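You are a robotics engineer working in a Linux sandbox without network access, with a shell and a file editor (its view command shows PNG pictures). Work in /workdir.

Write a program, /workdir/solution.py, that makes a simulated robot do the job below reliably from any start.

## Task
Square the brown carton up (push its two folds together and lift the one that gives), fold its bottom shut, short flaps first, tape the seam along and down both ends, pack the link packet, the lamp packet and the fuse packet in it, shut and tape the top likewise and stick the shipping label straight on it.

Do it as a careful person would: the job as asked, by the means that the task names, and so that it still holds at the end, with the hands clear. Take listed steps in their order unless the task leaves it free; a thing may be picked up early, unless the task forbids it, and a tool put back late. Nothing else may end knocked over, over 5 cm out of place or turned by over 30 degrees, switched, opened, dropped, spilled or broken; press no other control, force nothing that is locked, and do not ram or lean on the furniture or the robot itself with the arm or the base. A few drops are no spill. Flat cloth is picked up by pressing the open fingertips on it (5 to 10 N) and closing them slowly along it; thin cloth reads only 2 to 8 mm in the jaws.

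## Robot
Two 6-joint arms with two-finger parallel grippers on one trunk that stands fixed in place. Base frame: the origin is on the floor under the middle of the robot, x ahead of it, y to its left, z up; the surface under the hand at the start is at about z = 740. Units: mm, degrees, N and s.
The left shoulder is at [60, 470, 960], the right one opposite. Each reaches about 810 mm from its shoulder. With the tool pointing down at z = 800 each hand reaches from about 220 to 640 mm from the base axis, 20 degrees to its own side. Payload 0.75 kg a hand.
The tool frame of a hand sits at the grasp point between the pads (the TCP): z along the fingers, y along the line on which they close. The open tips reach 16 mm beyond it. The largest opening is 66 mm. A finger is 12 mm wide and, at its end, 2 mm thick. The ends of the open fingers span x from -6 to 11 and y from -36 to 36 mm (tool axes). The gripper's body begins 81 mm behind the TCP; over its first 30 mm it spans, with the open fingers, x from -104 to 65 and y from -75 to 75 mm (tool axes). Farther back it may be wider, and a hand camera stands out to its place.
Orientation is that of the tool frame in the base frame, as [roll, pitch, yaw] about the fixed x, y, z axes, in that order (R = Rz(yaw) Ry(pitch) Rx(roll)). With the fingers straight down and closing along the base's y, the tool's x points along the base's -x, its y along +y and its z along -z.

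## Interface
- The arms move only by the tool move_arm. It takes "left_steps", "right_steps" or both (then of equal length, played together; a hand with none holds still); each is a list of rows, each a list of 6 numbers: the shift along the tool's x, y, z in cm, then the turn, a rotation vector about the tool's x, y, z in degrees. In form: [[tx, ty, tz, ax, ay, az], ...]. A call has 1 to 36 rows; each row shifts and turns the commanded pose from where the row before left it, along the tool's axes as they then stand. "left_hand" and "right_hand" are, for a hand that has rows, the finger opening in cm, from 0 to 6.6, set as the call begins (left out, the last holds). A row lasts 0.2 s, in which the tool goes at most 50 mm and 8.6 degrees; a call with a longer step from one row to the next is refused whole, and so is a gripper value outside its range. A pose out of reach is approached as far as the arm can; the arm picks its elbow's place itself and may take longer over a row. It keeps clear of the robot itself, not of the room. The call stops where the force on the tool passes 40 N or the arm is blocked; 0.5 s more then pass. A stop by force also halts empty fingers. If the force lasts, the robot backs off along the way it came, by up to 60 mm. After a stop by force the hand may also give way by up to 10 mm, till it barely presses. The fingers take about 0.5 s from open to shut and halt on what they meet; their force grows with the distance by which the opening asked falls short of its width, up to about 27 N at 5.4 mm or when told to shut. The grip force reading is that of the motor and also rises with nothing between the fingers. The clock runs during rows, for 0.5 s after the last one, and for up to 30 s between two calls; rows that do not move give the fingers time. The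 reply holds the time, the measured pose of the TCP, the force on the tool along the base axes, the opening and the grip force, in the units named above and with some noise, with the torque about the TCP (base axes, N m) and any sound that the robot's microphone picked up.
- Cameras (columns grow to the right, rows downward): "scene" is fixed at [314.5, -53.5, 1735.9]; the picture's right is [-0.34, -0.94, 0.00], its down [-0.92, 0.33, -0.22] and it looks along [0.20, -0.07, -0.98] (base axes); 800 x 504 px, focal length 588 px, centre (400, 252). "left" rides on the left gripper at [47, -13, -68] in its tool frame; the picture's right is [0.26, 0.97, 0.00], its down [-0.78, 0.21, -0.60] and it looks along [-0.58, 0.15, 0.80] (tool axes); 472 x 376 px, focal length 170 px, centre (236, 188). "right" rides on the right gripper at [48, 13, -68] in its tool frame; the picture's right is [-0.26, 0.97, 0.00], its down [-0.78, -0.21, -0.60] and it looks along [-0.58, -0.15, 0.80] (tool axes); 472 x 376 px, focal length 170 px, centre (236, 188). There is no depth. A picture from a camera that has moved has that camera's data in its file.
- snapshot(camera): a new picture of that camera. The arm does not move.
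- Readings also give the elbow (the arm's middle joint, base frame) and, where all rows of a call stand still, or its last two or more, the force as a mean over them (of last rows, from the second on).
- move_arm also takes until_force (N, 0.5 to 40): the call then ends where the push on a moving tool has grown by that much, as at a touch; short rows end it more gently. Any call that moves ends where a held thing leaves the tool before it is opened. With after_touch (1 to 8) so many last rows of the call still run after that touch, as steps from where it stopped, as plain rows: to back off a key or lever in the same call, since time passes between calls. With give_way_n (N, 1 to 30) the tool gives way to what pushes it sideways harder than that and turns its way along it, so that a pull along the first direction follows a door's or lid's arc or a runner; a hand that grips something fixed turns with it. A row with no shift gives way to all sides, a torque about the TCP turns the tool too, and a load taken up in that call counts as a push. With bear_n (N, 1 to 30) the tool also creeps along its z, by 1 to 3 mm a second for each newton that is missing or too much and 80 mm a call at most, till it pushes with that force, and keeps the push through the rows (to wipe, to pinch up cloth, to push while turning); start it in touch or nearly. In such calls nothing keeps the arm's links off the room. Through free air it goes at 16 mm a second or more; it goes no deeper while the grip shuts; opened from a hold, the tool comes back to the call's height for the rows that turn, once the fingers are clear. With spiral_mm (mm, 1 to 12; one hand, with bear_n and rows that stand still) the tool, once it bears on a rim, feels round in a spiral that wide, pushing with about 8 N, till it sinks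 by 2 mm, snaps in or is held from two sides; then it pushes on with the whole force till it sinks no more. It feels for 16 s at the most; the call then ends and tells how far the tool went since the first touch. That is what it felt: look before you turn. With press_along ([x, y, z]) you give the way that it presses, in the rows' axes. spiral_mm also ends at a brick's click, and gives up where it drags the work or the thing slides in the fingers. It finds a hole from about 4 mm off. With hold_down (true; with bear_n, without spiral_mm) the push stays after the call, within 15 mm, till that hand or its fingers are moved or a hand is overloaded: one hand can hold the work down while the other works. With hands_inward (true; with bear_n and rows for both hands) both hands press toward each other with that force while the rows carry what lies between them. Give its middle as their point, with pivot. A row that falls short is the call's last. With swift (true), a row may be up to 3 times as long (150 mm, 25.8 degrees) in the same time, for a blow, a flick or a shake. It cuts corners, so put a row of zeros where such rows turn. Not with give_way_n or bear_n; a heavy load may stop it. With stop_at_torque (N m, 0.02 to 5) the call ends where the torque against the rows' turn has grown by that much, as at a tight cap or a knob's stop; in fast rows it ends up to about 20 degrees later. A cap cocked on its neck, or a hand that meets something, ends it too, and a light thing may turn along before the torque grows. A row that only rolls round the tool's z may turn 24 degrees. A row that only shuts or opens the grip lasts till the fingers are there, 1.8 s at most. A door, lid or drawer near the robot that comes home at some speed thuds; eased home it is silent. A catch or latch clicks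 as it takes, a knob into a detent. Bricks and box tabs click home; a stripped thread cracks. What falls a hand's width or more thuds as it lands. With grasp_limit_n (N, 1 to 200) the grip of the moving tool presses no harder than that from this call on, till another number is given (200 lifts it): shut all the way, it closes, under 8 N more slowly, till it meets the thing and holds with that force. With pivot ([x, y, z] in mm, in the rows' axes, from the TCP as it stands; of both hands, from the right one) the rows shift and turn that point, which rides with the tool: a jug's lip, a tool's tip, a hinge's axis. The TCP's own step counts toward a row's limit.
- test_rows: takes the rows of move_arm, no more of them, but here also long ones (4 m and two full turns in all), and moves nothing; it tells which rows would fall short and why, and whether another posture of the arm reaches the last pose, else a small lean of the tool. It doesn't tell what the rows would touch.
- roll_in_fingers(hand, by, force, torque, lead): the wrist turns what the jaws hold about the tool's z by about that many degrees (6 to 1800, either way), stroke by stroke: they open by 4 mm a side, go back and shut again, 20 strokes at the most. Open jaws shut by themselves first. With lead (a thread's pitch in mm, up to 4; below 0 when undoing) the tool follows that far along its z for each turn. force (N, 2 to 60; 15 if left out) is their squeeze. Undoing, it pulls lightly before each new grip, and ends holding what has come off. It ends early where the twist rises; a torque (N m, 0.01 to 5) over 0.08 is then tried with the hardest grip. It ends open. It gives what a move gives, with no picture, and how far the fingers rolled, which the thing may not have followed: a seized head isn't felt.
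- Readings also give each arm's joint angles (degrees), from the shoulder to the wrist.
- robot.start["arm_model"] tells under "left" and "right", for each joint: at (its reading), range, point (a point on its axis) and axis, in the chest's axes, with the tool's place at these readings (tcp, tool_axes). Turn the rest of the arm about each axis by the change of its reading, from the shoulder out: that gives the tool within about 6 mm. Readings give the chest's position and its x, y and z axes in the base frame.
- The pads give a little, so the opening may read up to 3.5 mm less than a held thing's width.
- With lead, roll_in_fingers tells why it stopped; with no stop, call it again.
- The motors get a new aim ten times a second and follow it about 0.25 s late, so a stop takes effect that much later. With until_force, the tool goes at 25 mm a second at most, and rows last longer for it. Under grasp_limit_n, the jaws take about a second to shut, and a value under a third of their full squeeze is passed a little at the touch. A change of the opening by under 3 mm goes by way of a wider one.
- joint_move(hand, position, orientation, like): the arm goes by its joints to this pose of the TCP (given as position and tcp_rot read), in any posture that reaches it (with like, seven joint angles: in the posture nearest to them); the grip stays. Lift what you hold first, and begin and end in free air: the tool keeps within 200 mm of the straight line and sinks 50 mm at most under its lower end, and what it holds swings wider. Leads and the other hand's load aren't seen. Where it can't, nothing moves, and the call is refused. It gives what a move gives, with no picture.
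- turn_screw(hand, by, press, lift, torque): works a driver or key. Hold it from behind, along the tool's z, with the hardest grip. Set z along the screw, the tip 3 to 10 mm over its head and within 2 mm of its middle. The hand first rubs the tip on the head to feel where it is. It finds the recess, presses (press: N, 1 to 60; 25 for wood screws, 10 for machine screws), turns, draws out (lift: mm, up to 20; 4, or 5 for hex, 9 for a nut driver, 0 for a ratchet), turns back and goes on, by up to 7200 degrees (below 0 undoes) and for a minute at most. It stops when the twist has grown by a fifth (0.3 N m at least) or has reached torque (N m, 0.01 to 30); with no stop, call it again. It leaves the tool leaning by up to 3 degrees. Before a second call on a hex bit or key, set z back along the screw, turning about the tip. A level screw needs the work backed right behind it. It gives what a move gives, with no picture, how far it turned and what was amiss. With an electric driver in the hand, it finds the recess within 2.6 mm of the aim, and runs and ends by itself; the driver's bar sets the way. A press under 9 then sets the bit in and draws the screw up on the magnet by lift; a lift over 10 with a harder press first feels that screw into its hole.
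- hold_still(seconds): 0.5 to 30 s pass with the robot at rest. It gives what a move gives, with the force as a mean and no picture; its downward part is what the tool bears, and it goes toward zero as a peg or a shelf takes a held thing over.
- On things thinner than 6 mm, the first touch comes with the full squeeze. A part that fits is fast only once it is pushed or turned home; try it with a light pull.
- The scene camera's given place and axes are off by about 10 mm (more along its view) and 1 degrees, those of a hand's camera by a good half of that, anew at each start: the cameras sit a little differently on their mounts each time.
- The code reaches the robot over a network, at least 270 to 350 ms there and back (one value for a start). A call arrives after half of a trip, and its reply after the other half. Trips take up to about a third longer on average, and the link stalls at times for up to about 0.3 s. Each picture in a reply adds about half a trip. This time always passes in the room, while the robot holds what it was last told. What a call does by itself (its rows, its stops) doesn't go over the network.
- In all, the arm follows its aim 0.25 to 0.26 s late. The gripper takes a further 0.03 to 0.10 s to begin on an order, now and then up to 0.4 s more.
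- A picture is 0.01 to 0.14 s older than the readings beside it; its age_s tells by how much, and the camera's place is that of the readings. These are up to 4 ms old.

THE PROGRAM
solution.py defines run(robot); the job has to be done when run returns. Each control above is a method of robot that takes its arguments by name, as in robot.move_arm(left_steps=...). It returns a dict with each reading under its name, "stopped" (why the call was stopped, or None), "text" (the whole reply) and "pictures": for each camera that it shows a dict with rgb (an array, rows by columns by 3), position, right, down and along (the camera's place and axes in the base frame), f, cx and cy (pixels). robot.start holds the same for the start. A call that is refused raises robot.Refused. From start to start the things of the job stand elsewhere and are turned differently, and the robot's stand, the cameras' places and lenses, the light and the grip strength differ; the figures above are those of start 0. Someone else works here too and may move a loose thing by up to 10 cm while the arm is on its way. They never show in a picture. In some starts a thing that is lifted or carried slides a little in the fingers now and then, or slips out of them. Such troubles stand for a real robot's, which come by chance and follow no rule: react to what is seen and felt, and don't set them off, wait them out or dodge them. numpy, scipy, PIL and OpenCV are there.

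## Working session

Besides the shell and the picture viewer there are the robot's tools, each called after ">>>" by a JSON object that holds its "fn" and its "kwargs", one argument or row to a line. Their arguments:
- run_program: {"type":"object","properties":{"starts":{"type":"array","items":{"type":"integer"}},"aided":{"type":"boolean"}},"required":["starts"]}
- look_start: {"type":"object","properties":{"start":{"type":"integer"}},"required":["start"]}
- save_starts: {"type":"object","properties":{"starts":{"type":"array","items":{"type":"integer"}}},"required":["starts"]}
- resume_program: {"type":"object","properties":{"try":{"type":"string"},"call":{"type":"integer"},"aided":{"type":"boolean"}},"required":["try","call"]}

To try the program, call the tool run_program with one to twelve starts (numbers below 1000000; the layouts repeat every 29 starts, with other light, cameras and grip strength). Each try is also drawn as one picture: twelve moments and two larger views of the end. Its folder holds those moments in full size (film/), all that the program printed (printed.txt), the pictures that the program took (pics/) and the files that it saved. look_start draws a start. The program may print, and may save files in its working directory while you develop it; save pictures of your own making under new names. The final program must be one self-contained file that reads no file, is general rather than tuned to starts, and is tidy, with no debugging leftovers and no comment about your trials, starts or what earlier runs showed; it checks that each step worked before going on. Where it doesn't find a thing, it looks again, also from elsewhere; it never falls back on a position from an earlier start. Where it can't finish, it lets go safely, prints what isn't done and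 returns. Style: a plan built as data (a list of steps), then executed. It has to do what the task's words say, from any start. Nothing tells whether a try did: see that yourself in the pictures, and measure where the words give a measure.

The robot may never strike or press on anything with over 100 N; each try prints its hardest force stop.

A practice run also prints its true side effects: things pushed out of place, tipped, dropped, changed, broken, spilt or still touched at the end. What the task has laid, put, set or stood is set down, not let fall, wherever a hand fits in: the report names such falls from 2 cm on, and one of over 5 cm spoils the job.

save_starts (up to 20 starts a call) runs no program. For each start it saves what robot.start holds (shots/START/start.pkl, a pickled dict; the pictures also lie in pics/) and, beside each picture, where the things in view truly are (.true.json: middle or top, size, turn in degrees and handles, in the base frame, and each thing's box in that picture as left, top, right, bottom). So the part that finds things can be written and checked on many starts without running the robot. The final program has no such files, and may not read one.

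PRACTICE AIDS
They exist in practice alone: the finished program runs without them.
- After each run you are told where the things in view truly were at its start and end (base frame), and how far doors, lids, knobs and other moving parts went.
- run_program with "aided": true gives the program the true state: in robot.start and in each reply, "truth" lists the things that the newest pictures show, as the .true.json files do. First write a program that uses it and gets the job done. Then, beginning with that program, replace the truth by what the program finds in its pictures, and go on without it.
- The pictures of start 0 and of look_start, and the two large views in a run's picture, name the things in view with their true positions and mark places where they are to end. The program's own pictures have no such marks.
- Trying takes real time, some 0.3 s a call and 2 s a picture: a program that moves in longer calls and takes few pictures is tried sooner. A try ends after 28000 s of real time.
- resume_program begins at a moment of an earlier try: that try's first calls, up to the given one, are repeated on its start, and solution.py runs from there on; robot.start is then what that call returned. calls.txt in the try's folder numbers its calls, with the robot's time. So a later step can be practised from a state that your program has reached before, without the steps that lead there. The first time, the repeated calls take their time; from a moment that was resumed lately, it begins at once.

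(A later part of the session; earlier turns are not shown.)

View /workdir/tmp/m.png

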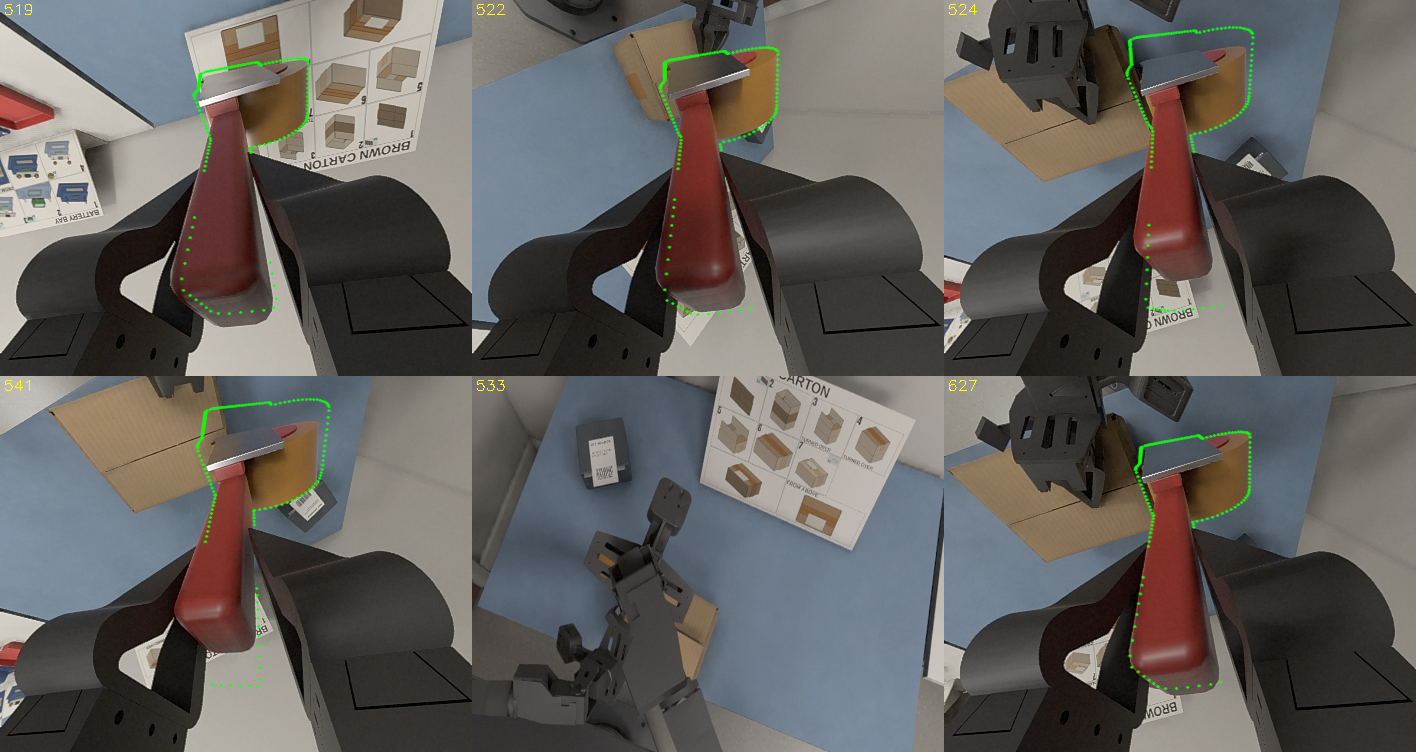

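```bash
cd /workdir && ls src dev && wc -l src/* && cat src/j_tape.py
```

```text
dev:
__pycache__
base.py
build.sh
dry.py
dry_more.py
ed.py
exp.py
flaps028.py
geo.py
lg.sh
lib.py
savelayout.py
src_old
stub.py
sum.sh
tape031.py
tape034.py
tape039.py
tapes.py
tc.sh
w1.sh
walls.py

src:
a_geometry.py
b_arms.py
c_vision.py
d_things.py
e_calibrate.py
f_bench.py
g_carton.py
h_packets.py
i_flaps.py
j_tape.py
k_label.py
z_job.py
   150 src/a_geometry.py
   480 src/b_arms.py
   222 src/c_vision.py
   151 src/d_things.py
    70 src/e_calibrate.py
   144 src/f_bench.py
   231 src/g_carton.py
   266 src/h_packets.py
   171 src/i_flaps.py
   275 src/j_tape.py
   124 src/k_label.py
    74 src/z_job.py
  2358 total
# ---------------------------------------------------------------- taping

PIVOT, GUN_GRIP, GUN_HEAD = np.array([3.0, 0, 11]), np.array([-85.0, -17, 28]), 153 * X
# The roller's way in the rim's frame: x, z, the hand's lean, the way it pushes (0 is along x, 90 down), how hard,
# and how far the roller then yields toward the gun's back, as the handle cants between the pads.
OVER_THE_TOP = ((90, 85, 45, 0, 0, 0), (-40, 70, 40, 0, 0, 0), (-138, 40, 28, 0, 0, 0), (-138, 0, 18, 0, 0, 0))
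UP_THE_FIRST_END = ((-128, -55, 9, 0, 0, 0), (-114, -55, 5, 0, 9.5, 32), (-114, -20, 9, 0, 9.5, 32),
                    (-114, 4, 12, 0, 9.5, 32), (-110, 13, 14, 30, 10, 31), (-100, 16, 15, 65, 11, 29),
                    (-86, 14, 15, 90, 13, 28))
ALONG_THE_SEAM = ((-50, 14, 26, 90, 13, 28), (101, 14, 33, 90, 12, 28), (123, 2, 40, 90, 0, 0),
                  (126, -6, 70, 180, 0, 0), (126, -11, 85, 180, 0, 0))
DOWN_THE_LAST_END = ((111, -29, 85, 180, 9.5, -25), (111, -14, 85, 180, 9.5, -25), (111, -60, 84, 180, 9.5, -25))
OFF_THE_BLADE = ((116, -52, 65, 180, 3, -20), (170, -45, 45, 180, 0, -20), (220, 40, 35, 180, 0, -20))


def gun_in_hand(numbers):
    """The gun's pose in the tool, from its shifts along the tool's x and z and its turns about y and x."""
    across, along, swing, pry = numbers
    return pose(PIVOT + (across, 0, along), spin((pry, swing, 0)) @ np.column_stack([Z, Y, -X])) @ pose(-GUN_GRIP)


def raising(place, angle, tilt, up=0.0):
    """The tool on the gun's handle while that is raised by angle about the head; it swivels between the pads."""
    return on_table(*place, up) @ tips_at(at(about(GUN_HEAD, Y * angle), GUN_GRIP), tilted(tilt, 0), PIVOT)


def tape_seen(view, rim, points):
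    """For each point in the rim's frame, whether the picture shows it more orange than the card to both sides."""
    across = np.outer((-10, 0, 10, -50, -42, -34, 34, 42, 50), Y)
    tone = sample(cv2.GaussianBlur(view.tone, (0, 0), 1.2), view.project(at(rim, np.array(points)[:, None] + across)))
    orange = tone[..., 0] - tone[..., 1]
    card = np.median(orange[:, 3:], 1)
    return (np.median(orange[:, :3], 1) > card + 0.16) & (card > 0.65)


class Taping(Folding):
    """Taping the upper end with the gun in the right hand, while the left one holds the carton."""

    def gauge_gun(self, pry=0.0):
        """Look how the gun, canted by about pry, sits in the hand; gives how far it has swung past the fingers' line.

        The end of the handle may be so near the lens that it shows almost black.
        """
        view = self.look("right")
        view.blockers = []
        view.maps["red"] = np.maximum(view.shows("red"), (view.tone[..., 0] > 0.75) & (view.tone[..., 2] < -1.3))
        orange, red = view.shows("tape") + view.votes("tape card", None), view.votes("red", None)

        def parts(numbers):
            return placed(GUN, self.right.now @ gun_in_hand(numbers))

        def merit(numbers):
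            handle, roll, _, plate = (view.cover([part]) > 0 for part in parts(numbers))
            return orange[roll & ~plate & ~handle].sum() + 0.3 * red[handle].sum()

        guess = max(((0, 5, swing, pry) for swing in range(-36, 36)), key=merit)
        view.blockers = parts(guess)[3:]
        share, numbers = fit([view], lambda p: parts(p)[:2], guess, (1, 3, 3, 1.5), "red tape card", None, (8, 5, 4))
        if share < 0.12 or not self.has_gun():
            raise Trouble("the gun does not sit right in the hand")
        self.right.held = placed(GUN, gun_in_hand(numbers))
        self.roller = pose(at(gun_in_hand(numbers * (1, 1, 1, 0)), (143, -51, 29)), spin(Y * numbers[2]))
        return numbers[2]

    def has_gun(self):
        return 19 < self.right.opening < 28

    def topple_gun(self):
        """Push a gun that stands on its edge over onto its plate."""
        T = lying_gun(self.places["gun"])
        way = [raised(tips_at(at(T, (35, 5, across)), tilted(10, 0)), height)
               for across, height in ((90, 180), (90, 95), (-10, 95), (-10, 180))]
        self.reach(right=way, right_hand=0)
        self.move(right=way, speed=50)
        self.grip(right=66)

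    def see_gun(self):
        """Look where the gun lies. Its home is where it was first seen, or where someone else has moved it."""
        before = self.places.get("gun")
        self.find("gun", hands=("right",))
        if self.gun_home is None or before is not None and np.linalg.norm(self.places["gun"][:2] - before[:2]) > 25:
            self.gun_home = self.places["gun"][:3]
        if len(self.places["gun"]) > 3:
            self.topple_gun()
            self.find("gun", hands=("right",))
        if len(self.places["gun"]) > 3:
            raise Trouble("the gun stands on its edge")

    def raise_gun(self):
        """Raise the gun by its handle; gives whether it is in the hand."""
        def way():
            return [raising(self.places["gun"], *stop) for stop in (
                (0, 0, 75), (0, 0), (12, 0), (25, 0), (40, 5), (55, 14), (55, 20, 50))]

        if len(self.places.get("gun", ())) != 3:
            self.see_gun()
        self.reach(right=shifted(way()[0], 50 * Z), right_hand=6.6)
        self.see_gun()
        self.reach(right=way())
        self.move(right=way()[1], right_hand=5, speed=80)
        self.settle("right")
        self.grip(6, 200, right=0)
        if self.has_gun():
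            lift, self.taken["right"] = way()[2:], ("gun", self.places.pop("gun"))
            self.right.held = placed(GUN, gun_in_hand((0, 5, 0, 0)))
            self.move(right=lift, speed=90)
        if self.has_gun():
            return True
        self.leave_gun()
        return False

    def leave_gun(self):
        self.let_go("right", 50)
        self.move(right=raised(self.right.aimed, max(140, self.right.aimed[2, 3] - TABLE)), right_hand=6.6)
        self.see_gun()

    def take_gun(self):
        """Raise the gun, and tilt the hand till the gun's weight has swung it in line with the fingers.

        For a carton that stands farther off, it is to swing a little beyond, which brings the wrist nearer.
        """
        def aloft(tilt):
            return tips_at((535, self.taken["right"][1][1], TABLE + 300), tilted(tilt, 0))

        if not any(self.raise_gun() for _ in range(3)):
            raise Trouble("the gun does not stay in the fingers")
        tilt, wanted = 22, np.interp(self.carton[0], (355, 420), (-2, 10))
        for _ in range(4):
            self.move(right=aloft(tilt), rest=2)
            try:
                swing = self.gauge_gun()
            except Trouble:
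                if not self.has_gun():
                    raise
                swing = -22
            if swing > wanted - 4:
                break
            tilt = min(62, tilt - swing + wanted)
        self.move(right=aloft(min(tilt, 22)))

    def put_gun_back(self):
        """Lay the gun down head first where it was found, unless it slips out of the hand before."""
        place, tilt = self.gun_home - 5 * X, 26 + spin_of(self.roller)[1]
        self.right.spot = TIP
        way = [raising(place, *stop) for stop in ((64, tilt, 45), (64, tilt, -2), (56, 12, -2), (45, 0, -2),
                                                  (35, 0, -2), (25, 0, -2), (15, 0, -2), (7, 0, -2), (0, 0, -2))]
        try:
            if self.has_gun():
                self.reach(right=way, carrying=True)
                self.move(right=way, speed=80, rest=1, carrying=True)
        except Trouble:
            self.wait()
            if self.has_gun():
                raise
        self.leave_gun()

    def tidy_gun(self):
        """Put the gun back once more if it has slipped and come to lie elsewhere."""
        if np.max(np.divide(gap(lying_gun(self.places["gun"]), lying_gun(self.gun_home)), (38, 24))) > 1:
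            self.take_gun()
            self.put_gun_back()

    def roller_poses(self, stops, offset=(0, 0, 0)):
        """Tool poses for the roller's stops; the gun leans more where the arm cannot hold it so steep."""
        def tool(x, z, lean, cant):
            roller = pose(np.add((x, 0, z), offset), spin(Y * lean) @ tilted(0, 90))
            return self.rim @ roller @ inv(shifted(self.roller, cant * Y))

        def reachable(x, z, lean, cant):
            leans = (a for a in range(lean, lean + 14) if self.right.postures(tool(x, z, a - 0.7, cant)))
            return tool(x, z, next(leans, lean), cant)

        return [reachable(*stop[:3], stop[5]) for stop in stops]

    def roll(self, stops, offset=(0, 0, 0), speed=35.0):
        """Take the roller through its stops while the left hand bears against it; gives how far off it ends."""
        pushes = np.array([self.bear(spin(Y * way) @ X, force) for *_, way, force, _ in stops])
        self.move(right=self.roller_poses(stops, offset), speed=speed, rest=1,
                  push={"right": pushes, "left": HOLD - pushes[0] * (0.65, 0.65, 0)})
        return (at(self.right.now, self.right.spot) - at(self.right.aimed, self.right.spot)) @ self.rim[:3, :3]

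    def press_on(self, stop):
        """Press the roller on an end wall; gives the offset of its way at which it bears with the whole force."""
        offset, inward = np.zeros(3), spin(Y * stop[3]) @ X
        for _ in range(3):
            miss = self.roll([stop], offset)
            offset = offset + inward * max(miss @ inward, -3) - Y * 0.6 * (miss + offset)
            if miss @ inward < 7:
                break
        return offset + inward * 3 * self.strips[self.upper_end]

    def cant(self):
        """How far the roller has yielded, judged by how far the handle pries the jaws open."""
        return np.interp(self.right.opening, (22.1, 22.5, 22.9, 24.2, 27), (13, 21.5, 26, 32, 41))

    def hold_aside(self):
        """Lift the left fingers and set them down by the near hinge, out of the gun's way."""
        self.move(push={"left": 0 * Z}, rest=1)
        self.move(left=[raised(self.left.aimed, self.rim[2, 3] - TABLE + 24), self.holding(90, 20, 15)], speed=70)
        with contextlib.suppress(Trouble):
            self.locate("right", skew=0)
        self.move(left=self.holding(90, 20, 15))
        self.hold_flaps(20)

    def tape_first_end(self):
        """Roll up the left end and over its edge; a roller that hangs back at the edge is taken over it higher."""
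        offset, (x, *_, cant) = self.press_on(UP_THE_FIRST_END[1]), UP_THE_FIRST_END[-1]
        for first in (2, 4, 4):
            if x + (offset + self.roll(UP_THE_FIRST_END[first:], offset, 25))[0] + cant - self.cant() > -97:
                return
            offset = offset + (2, 0, 6)
        raise Trouble("the roller does not get over the edge")

    def tape_seam(self):
        self.hold_aside()
        if at(inv(self.rim) @ self.right.now, self.right.spot)[0] - self.cant() < -104:
            raise Trouble("the carton has slid from under the roller")
        with contextlib.suppress(Trouble):
            self.gauge_gun(-7)
        self.roll(ALONG_THE_SEAM)

    def tape_last_end(self):
        """Meet the right end well below its edge, roll up to that and then down, and pull the tape over the blade."""
        offset = self.press_on(DOWN_THE_LAST_END[0])
        self.roll(DOWN_THE_LAST_END[1:], offset + Z * (self.cant() - 20), 22)
        self.roll(OFF_THE_BLADE, speed=90)

    def tear_tape(self):
        """Take the gun away while the carton is held down, or the tape would drag that along."""
        self.move(push={"right": 0 * Z})
        if self.left.push[2] > HOLD[2] / 2:
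            self.hold_aside()
        x = at(inv(self.rim) @ self.right.now, self.right.spot)[0]
        self.move(right=self.roller_poses(OVER_THE_TOP[:4 if x < -75 else 1 if x < 60 else 0][::-1] + OFF_THE_BLADE[-1:]))

    def lay_tape(self):
        """One strip: up the left end, along the seam and down the right end."""
        self.reach(right=self.roller_poses(OVER_THE_TOP, 20 * Y)
                   + self.roller_poses(UP_THE_FIRST_END + ALONG_THE_SEAM + DOWN_THE_LAST_END))
        self.gauge_gun()
        self.move(right=self.roller_poses(OVER_THE_TOP, 20 * Y) + self.roller_poses(UP_THE_FIRST_END[:1]), speed=110)
        self.gauge_gun()
        self.right.spot = self.roller[:3, 3]
        self.roll(UP_THE_FIRST_END[:1])
        self.settle("right")
        try:
            self.tape_first_end()
            self.tape_seam()
            self.tape_last_end()
        except Trouble:
            self.tear_tape()
            raise
        self.strips[self.upper_end] += 1
        self.withdraw("left")

    def check_tape(self):
        """Each hand looks at its end wall; the seam may show in any picture."""
        self.reach(**{name: self.rim @ tips_at((side * 190, 0, 10), tilted(48, 90 + 90 * side))
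                      for name, side in SIDE.items()}, left_hand=6.6, right_hand=6.6)
        self.locate(*HANDS, flaps=12)
        if min(self.flap(NEAR), self.flap(FAR)) < 72:
            raise Trouble("the flaps have come open")
        self.carton[FLAPS[self.upper_end]] = 90
        views, depths = self.views(*HANDS), (11, 26, 46)[:3 if self.strips[self.upper_end] < 2 else 2]
        for view in views[1:]:
            if not tape_seen(view, self.rim, [(SIDE[view.name] * (LONG / 2 + CARD), 0, -d) for d in depths]).all():
                raise Trouble(f"tape is missing on the {view.name} end")
        seam = np.linspace((-90, 0, CARD), (90, 0, CARD), 10)
        seen = np.any([tape_seen(view, self.rim, seam) for view in views], 0)
        if not seen.all():
            self.park()
            if not (seen | tape_seen(self.look("scene"), self.rim, seam)).all():
                raise Trouble("tape is missing along the seam")
```

```bash
cd /workdir && cat src/g_carton.py
```

```text
# ---------------------------------------------------------------- squaring and turning the carton

# What the carton sweeps as it is squared, and where the left hand lies meanwhile, from the flat carton's middle.
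SQUARING_ROOM = Solid([(x, y, z) for x, z in ((-170, 0), (170, 0), (170, 150), (-230, 150), (-288, 76))
                       for y in (-120, 120)])
LEFT_LANE = Solid([(x, side * y, z) for x, y in ((-170, 50), (-240, 80), (-295, 80), (-335, 36))
                   for side in (1, -1) for z in (0, 100)])


def stop(x, tilt, up=0.0):
    """The left hand with its fingertips on the table, in the frame of the left fold."""
    return tips_at((x, 0, 10 * np.sin(np.radians(tilt)) + up), tilted(tilt, 0), TOE)


def clamp(middle, out, roll, tilt, up):
    """Both hands' poses with the open fingertips against the carton's two end walls."""
    frame = middle @ pose(Y * up, spin(X * roll))
    return {name: frame @ tips_at(X * side * (LONG / 2 + CARD + out), tilted(tilt, 90 + 90 * side), TOE)
            for name, side in zip(HANDS, (-1, 1))}


class Squaring(Bench):
    """Bringing the flat carton into shape, and turning it over."""

    @property
    def left_fold(self):
        """On the table under the left fold of the lying carton: x toward the right fold."""
        return carton_model(self.carton)[1][0][1] @ pose(-CARD * Z)

    def choose_stations(self):
        """Where the carton is worked on: clear of feeder and gun, and near the robot, where both arms reach."""
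        others = self.things("carton", *PACKETS)

        def cost(place):
            T = on_table(*place)
            parts = [(SQUARING_ROOM, T), (LEFT_LANE, T)] + open_hand(T @ tips_at((190, 0, 5), tilted(30, 180, 90)), 15)
            room = min(clearance(parts, others), clearance(others, parts), at(inv(self.table), T[:3, 3])[0] - 40)
            return 20 * max(0, 18 - room) + abs(place[0] - 365) + abs(place[1] - min(-160, left_edge - 436)) / 2

        (edge, left_edge), feeder = self.table[:2, 3], skin(parts_of("label", self.places["label"]))[:, 0].min()
        taping = np.clip(edge + 92, 368, max(425, edge + 80))
        self.stations = {
            "flat": np.array(min(itertools.product(range(300, 420, 5), range(-195, -100, 5), [-90.0]), key=cost)),
            "turning": np.array([max(np.clip(feeder - 92, 355, 392), edge + 95), -165, -90.0]),
            "taping": np.array([taping, np.interp(taping, (380, 425), (-178, -162)), -90.0]),
            "packing": np.array([min(max(355, edge + 60), feeder - 92), -5, -90.0])}

    def sliding_ways(self):
        """Fingertip poses that slide the flat carton to its place or, if the left hand is too far, nearer to that."""
        def way(place, spot, R):
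            frames = [on_table(*between) for between in np.linspace(self.carton[PLACE], place, 9)]
            return [tips_at(at(T, spot), R, HEEL) for T in [shifted(frames[0], 40 * Z)] + frames]

        for x, y, tilt, toward in itertools.product((-70, -135), (0, -80, 80), (25, 38), (-80, -45)):
            left = way(self.stations["flat"], (x, y, 12), tilted(tilt, toward))
            if self.left.entry(left) is not None and min(
                    clearance(open_hand(tool), self.things("carton") + [(BEAM, pose(8 * X))]) for tool in left) > 8:
                return {"left": left, "right": way(self.stations["flat"], (150, 0, 12), tilted(12, 60))}
        step = (self.stations["flat"] + 15 * Y - self.carton[PLACE]) * (1, 1, 0)
        return {"right": way(self.carton[PLACE] + step * min(1, 70 / np.linalg.norm(step)), (60, 0, 12), tilted(8, 0))}

    def lay_straight(self):
        """Slide the flat carton to the place for squaring."""
        for _ in range(7):
            self.park()
            self.locate(*HANDS, skew=0)
            if abs((self.carton[PLACE] - self.stations["flat"]) / (10, 12, 5)).max() < 1:
                return
            ways = self.sliding_ways()
            self.reach(**ways, **{name + "_hand": 0 for name in ways})
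            if self.locate(skew=0) > 15:
                continue
            self.move(**{name: way[1] for name, way in ways.items()}, speed=60)
            self.move(push={name: -14 * Z for name in ways})
            self.move(**{name: way[2:] for name, way in ways.items()}, speed=70, rest=2, push={
                name: 5.5 * unit(np.diff(np.array(way)[1:, :3, 3], axis=0)) - 14 * Z for name, way in ways.items()})
            self.carton[PLACE] = self.stations["flat"]
            self.withdraw(*ways)
        raise Trouble("the flat carton does not come to lie straight")

    def brace(self, tilt, right, opening):
        """Set the left fingertips on the table against the left fold, and bring the right hand to its first pose.

        right gives that hand's poses in the frame of the fold, which is returned.
        """
        self.reach(left=self.left_fold @ [stop(-25, tilt, 60), stop(0, tilt), stop(0, 55)],
                   right=self.left_fold @ right, left_hand=6.6, right_hand=6.6)
        if self.locate(*HANDS, skew=0.1) > 15:
            raise Trouble("the carton has moved")
        self.move(left=self.left_fold @ stop(-16, tilt, 8), right=self.left_fold @ right[1],
                  right_hand=opening / 10, speed=70)
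        self.settle(*HANDS)
        return self.left_fold

    def push_folds(self):
        """Push the two folds together and lift the right one as it gives, till the walls lean the other way.

        Each hand rests on the table so that its pushing edge is as high as the hinge of its fold.
        """
        opening = (15.5, 14.5, 16.0, 13.5)[self.squeezes % 4]
        edge = TIP + Y * (opening / 2 + 0.6)

        def right(skew, out=0.0, up=0.0):
            return tips_at(LONG * X + spin(-Y * skew) @ X * WIDE + (out, 0, CARD + up), tilted(30, 180, 90), edge)

        def squeeze(force, slope, down=8.0):
            along = fold[:3, :3] @ spin(-Y * slope) @ X
            return {"left": min(force, 19) * along * (1, 1, 0) - down * Z, "right": -force * along}

        def span():
            return np.linalg.norm(at(self.left.now, TOE) - at(self.right.now, edge))

        self.squeezes += 1
        fold = self.brace(23, [right(0, 20, 60), right(0, 12, 14), right(FLAT_SKEW), right(118)], opening)
        self.move(left=fold @ stop(-8, 23), right=fold @ right(FLAT_SKEW, 8),
                  push={name: -3 * Z for name in HANDS}, speed=30, rest=3)
        if self.right.force[2] > 11:
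            self.make_up("right", 3)
        self.move(left=fold @ stop(2, 23), right=fold @ right(FLAT_SKEW, -2), push=squeeze(13, 14, 3), speed=15, rest=2)
        flat = span()
        self.move(right=[fold @ pose(R=spin(-Y * a)) @ right(FLAT_SKEW) for a in (5, 10)],
                  push=squeeze(13, 11), speed=50, rest=1)
        for force in range(16, 35, 3):
            if span() < flat - 5:
                break
            if force > 31:
                self.move(push=squeeze(8, 11))
                self.move(right=fold @ right(FLAT_SKEW), speed=50)
                raise Trouble("the folds do not give")
            self.move(push=squeeze(force, 11), rest=1)
        skews = np.linspace(36, 118, 8)
        self.move(left=[fold @ stop(0, np.interp(a, (20, 95), (28, 55))) for a in skews],
                  right=[fold @ right(a, 0, -1) for a in skews], speed=50, rest=2,
                  push=by_hand([squeeze(np.interp(a, (36, 75), (11, 5)), 0.4 * a) for a in skews]))
        self.move(right=[fold @ right(a) for a in (105, 92, 80)], push=squeeze(0, 0, 0), speed=60)
        self.move(left=fold @ [stop(-20, 55, 8), stop(-70, 45, 100)], right=fold @ [right(70, 25, 10), right(70, 70, 50)])
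        self.carton = np.r_[at(fold, (112, 0, 0))[:2], self.carton[2], 0, 80, np.zeros(8)]

    def overbend(self):
        """Take the upper right edge between two fingers well beyond square and back, so that the creases yield."""
        def top(skew, up=0.0):
            corner = LONG * X + spin(-Y * skew) @ X * WIDE + Z * (2 * CARD + up)
            return tips_at(corner - 24 * X, tilted(np.interp(skew, (100, 145), (25, 5)), 180, 90), TIP + 22 * Y)

        def bend(angles):
            angles = np.linspace(*angles, int(abs(angles[1] - angles[0]) / 9) + 2)
            self.move(right=[fold @ top(a) for a in angles], speed=70, rest=2,
                      push={"right": [-np.interp(a, (70, 110), (3, 8)) * Z for a in angles]})

        start, halfway, skew = self.carton[SKEW], 116, 141
        fold = self.brace(55, [top(start, 50), top(start, 25), top(90), top(skew)], 44)
        self.move(left=fold @ stop(-5, 55, 6), right=fold @ top(start, 8), speed=40)
        self.move(left=fold @ stop(-5, 55), right=fold @ top(start), push={"left": -8 * Z, "right": -3 * Z}, speed=40)
        bend((start, halfway))
        self.move(left=fold @ [stop(-15, 55, 8), stop(-150, 55, 120)], push={"left": 0 * Z})
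        bend((halfway, skew))
        self.wait(1.5)
        self.move(right=[fold @ top(a) for a in np.linspace(skew, 90, 6)] + [fold @ top(90, 50)], speed=70,
                  push={"right": [-force * Z for force in (6, 5, 4, 3, 1, 0, 0)]})
        self.move(right=fold @ tips_at((320, 0, 200), tilted(20, 180, 90)), right_hand=6.6)
        self.carton[:2], self.carton[SKEW] = at(fold, (100, 0, 0))[:2], 90

    def square(self):
        self.locate(*HANDS, skew=15)
        if self.carton[SKEW] == FLAT_SKEW:
            self.lay_straight()
            self.push_folds()
            self.locate(*HANDS, skew=15)
        if self.carton[SKEW] == FLAT_SKEW:
            raise Trouble("the carton has stayed flat")
        for _ in range(4):
            if self.carton[SKEW] > 87:
                break
            self.overbend()
            self.locate(*HANDS, skew=15)
        if abs(self.carton[SKEW] - 90) > 7:
            raise Trouble(f"the carton's corners stand at {self.carton[SKEW]:.0f} degrees")

    def carry(self, place, roll, first=0.0, tilt=40.0, up=10.0, force=10.0):
        """Clamp the carton between both hands, turn it to a roll about its length and set it down at a place.

        The hands begin rolled by about first, lean by tilt and hold it by up toward its top.
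        """
        def way():
            states = np.linspace(self.carton, np.r_[place, roll, self.carton[SKEW:]], 7)
            middles = [shifted(carton_model(state)[0], 14 * Z) for state in states]
            return [self.middle] + middles + [shifted(middles[-1], -14 * Z)]

        def hands(middle, out=0.0, height=0.0, more=0.0):
            return clamp(shifted(middle, height * Z), out, first + more - before, tilt, up)

        def room(more):
            ways = by_hand([hands(shifted(middle, 12 * X), more=more) for middle in way()])
            return min(0, *(self.arms[name].room_on(ways[name], self.things("carton")) for name in HANDS))

        before = self.carton[ROLL]
        first += max((0, 10, 20, -10, 30), key=room)
        self.reach(**by_hand([hands(self.middle, 35, 70)] + [hands(middle) for middle in way()]),
                   left_hand=6.6, right_hand=6.6)
        if self.locate(*HANDS) > 20:
            raise Trouble("the carton has moved")
        middles = way()
        self.move(**hands(middles[0], 15))
        self.settle(*HANDS)
        self.move(**hands(middles[0]), speed=40)
        squeezes = [{"left": force * middle[:3, 0], "right": -force * middle[:3, 0]} for middle in middles]
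        self.move(push=squeezes[0], rest=1)
        self.move(**by_hand([hands(middle) for middle in middles]), push=by_hand(squeezes), speed=55, turn=15, rest=1)
        self.carton[:4] = *place, roll
        self.move(push={name: 0 * Z for name in HANDS})
        self.move(**by_hand([hands(middles[-1], 30), hands(middles[-1], 40, 70)]), speed=80)
        self.locate(*HANDS, skew=3, rolls={before} - {roll})

    def is_at(self, station):
        return self.carton[ROLL] != 0 and np.linalg.norm((self.carton[PLACE] - self.stations[station])[:2]) < 50

    def stand(self, station, roll):
        """Have the carton stand at a station: bottom up with a roll of -90, upright with 90."""
        place, turning = self.stations[station], self.stations["turning"]
        turns = {(0, -90): (place, -90, 45), (-90, 90): (turning, 0, -55), (0, 90): (turning, 90, -65)}
        self.locate(*HANDS, flaps=12, rolls={0, self.carton[ROLL] or roll} - {self.carton[ROLL]})
        for _ in range(6):
            if self.carton[ROLL] != roll:
                self.carry(*turns[self.carton[ROLL], roll], tilt=72, up=6 * (self.carton[ROLL] == 0 < roll), force=6)
            elif abs((self.carton[PLACE] - place) / (9, 12, 4)).max() > 1:
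                self.carry(place, roll, force=10 + 2 * len(self.packed))
            else:
                return
        raise Trouble("the carton does not come to stand where it should")
```

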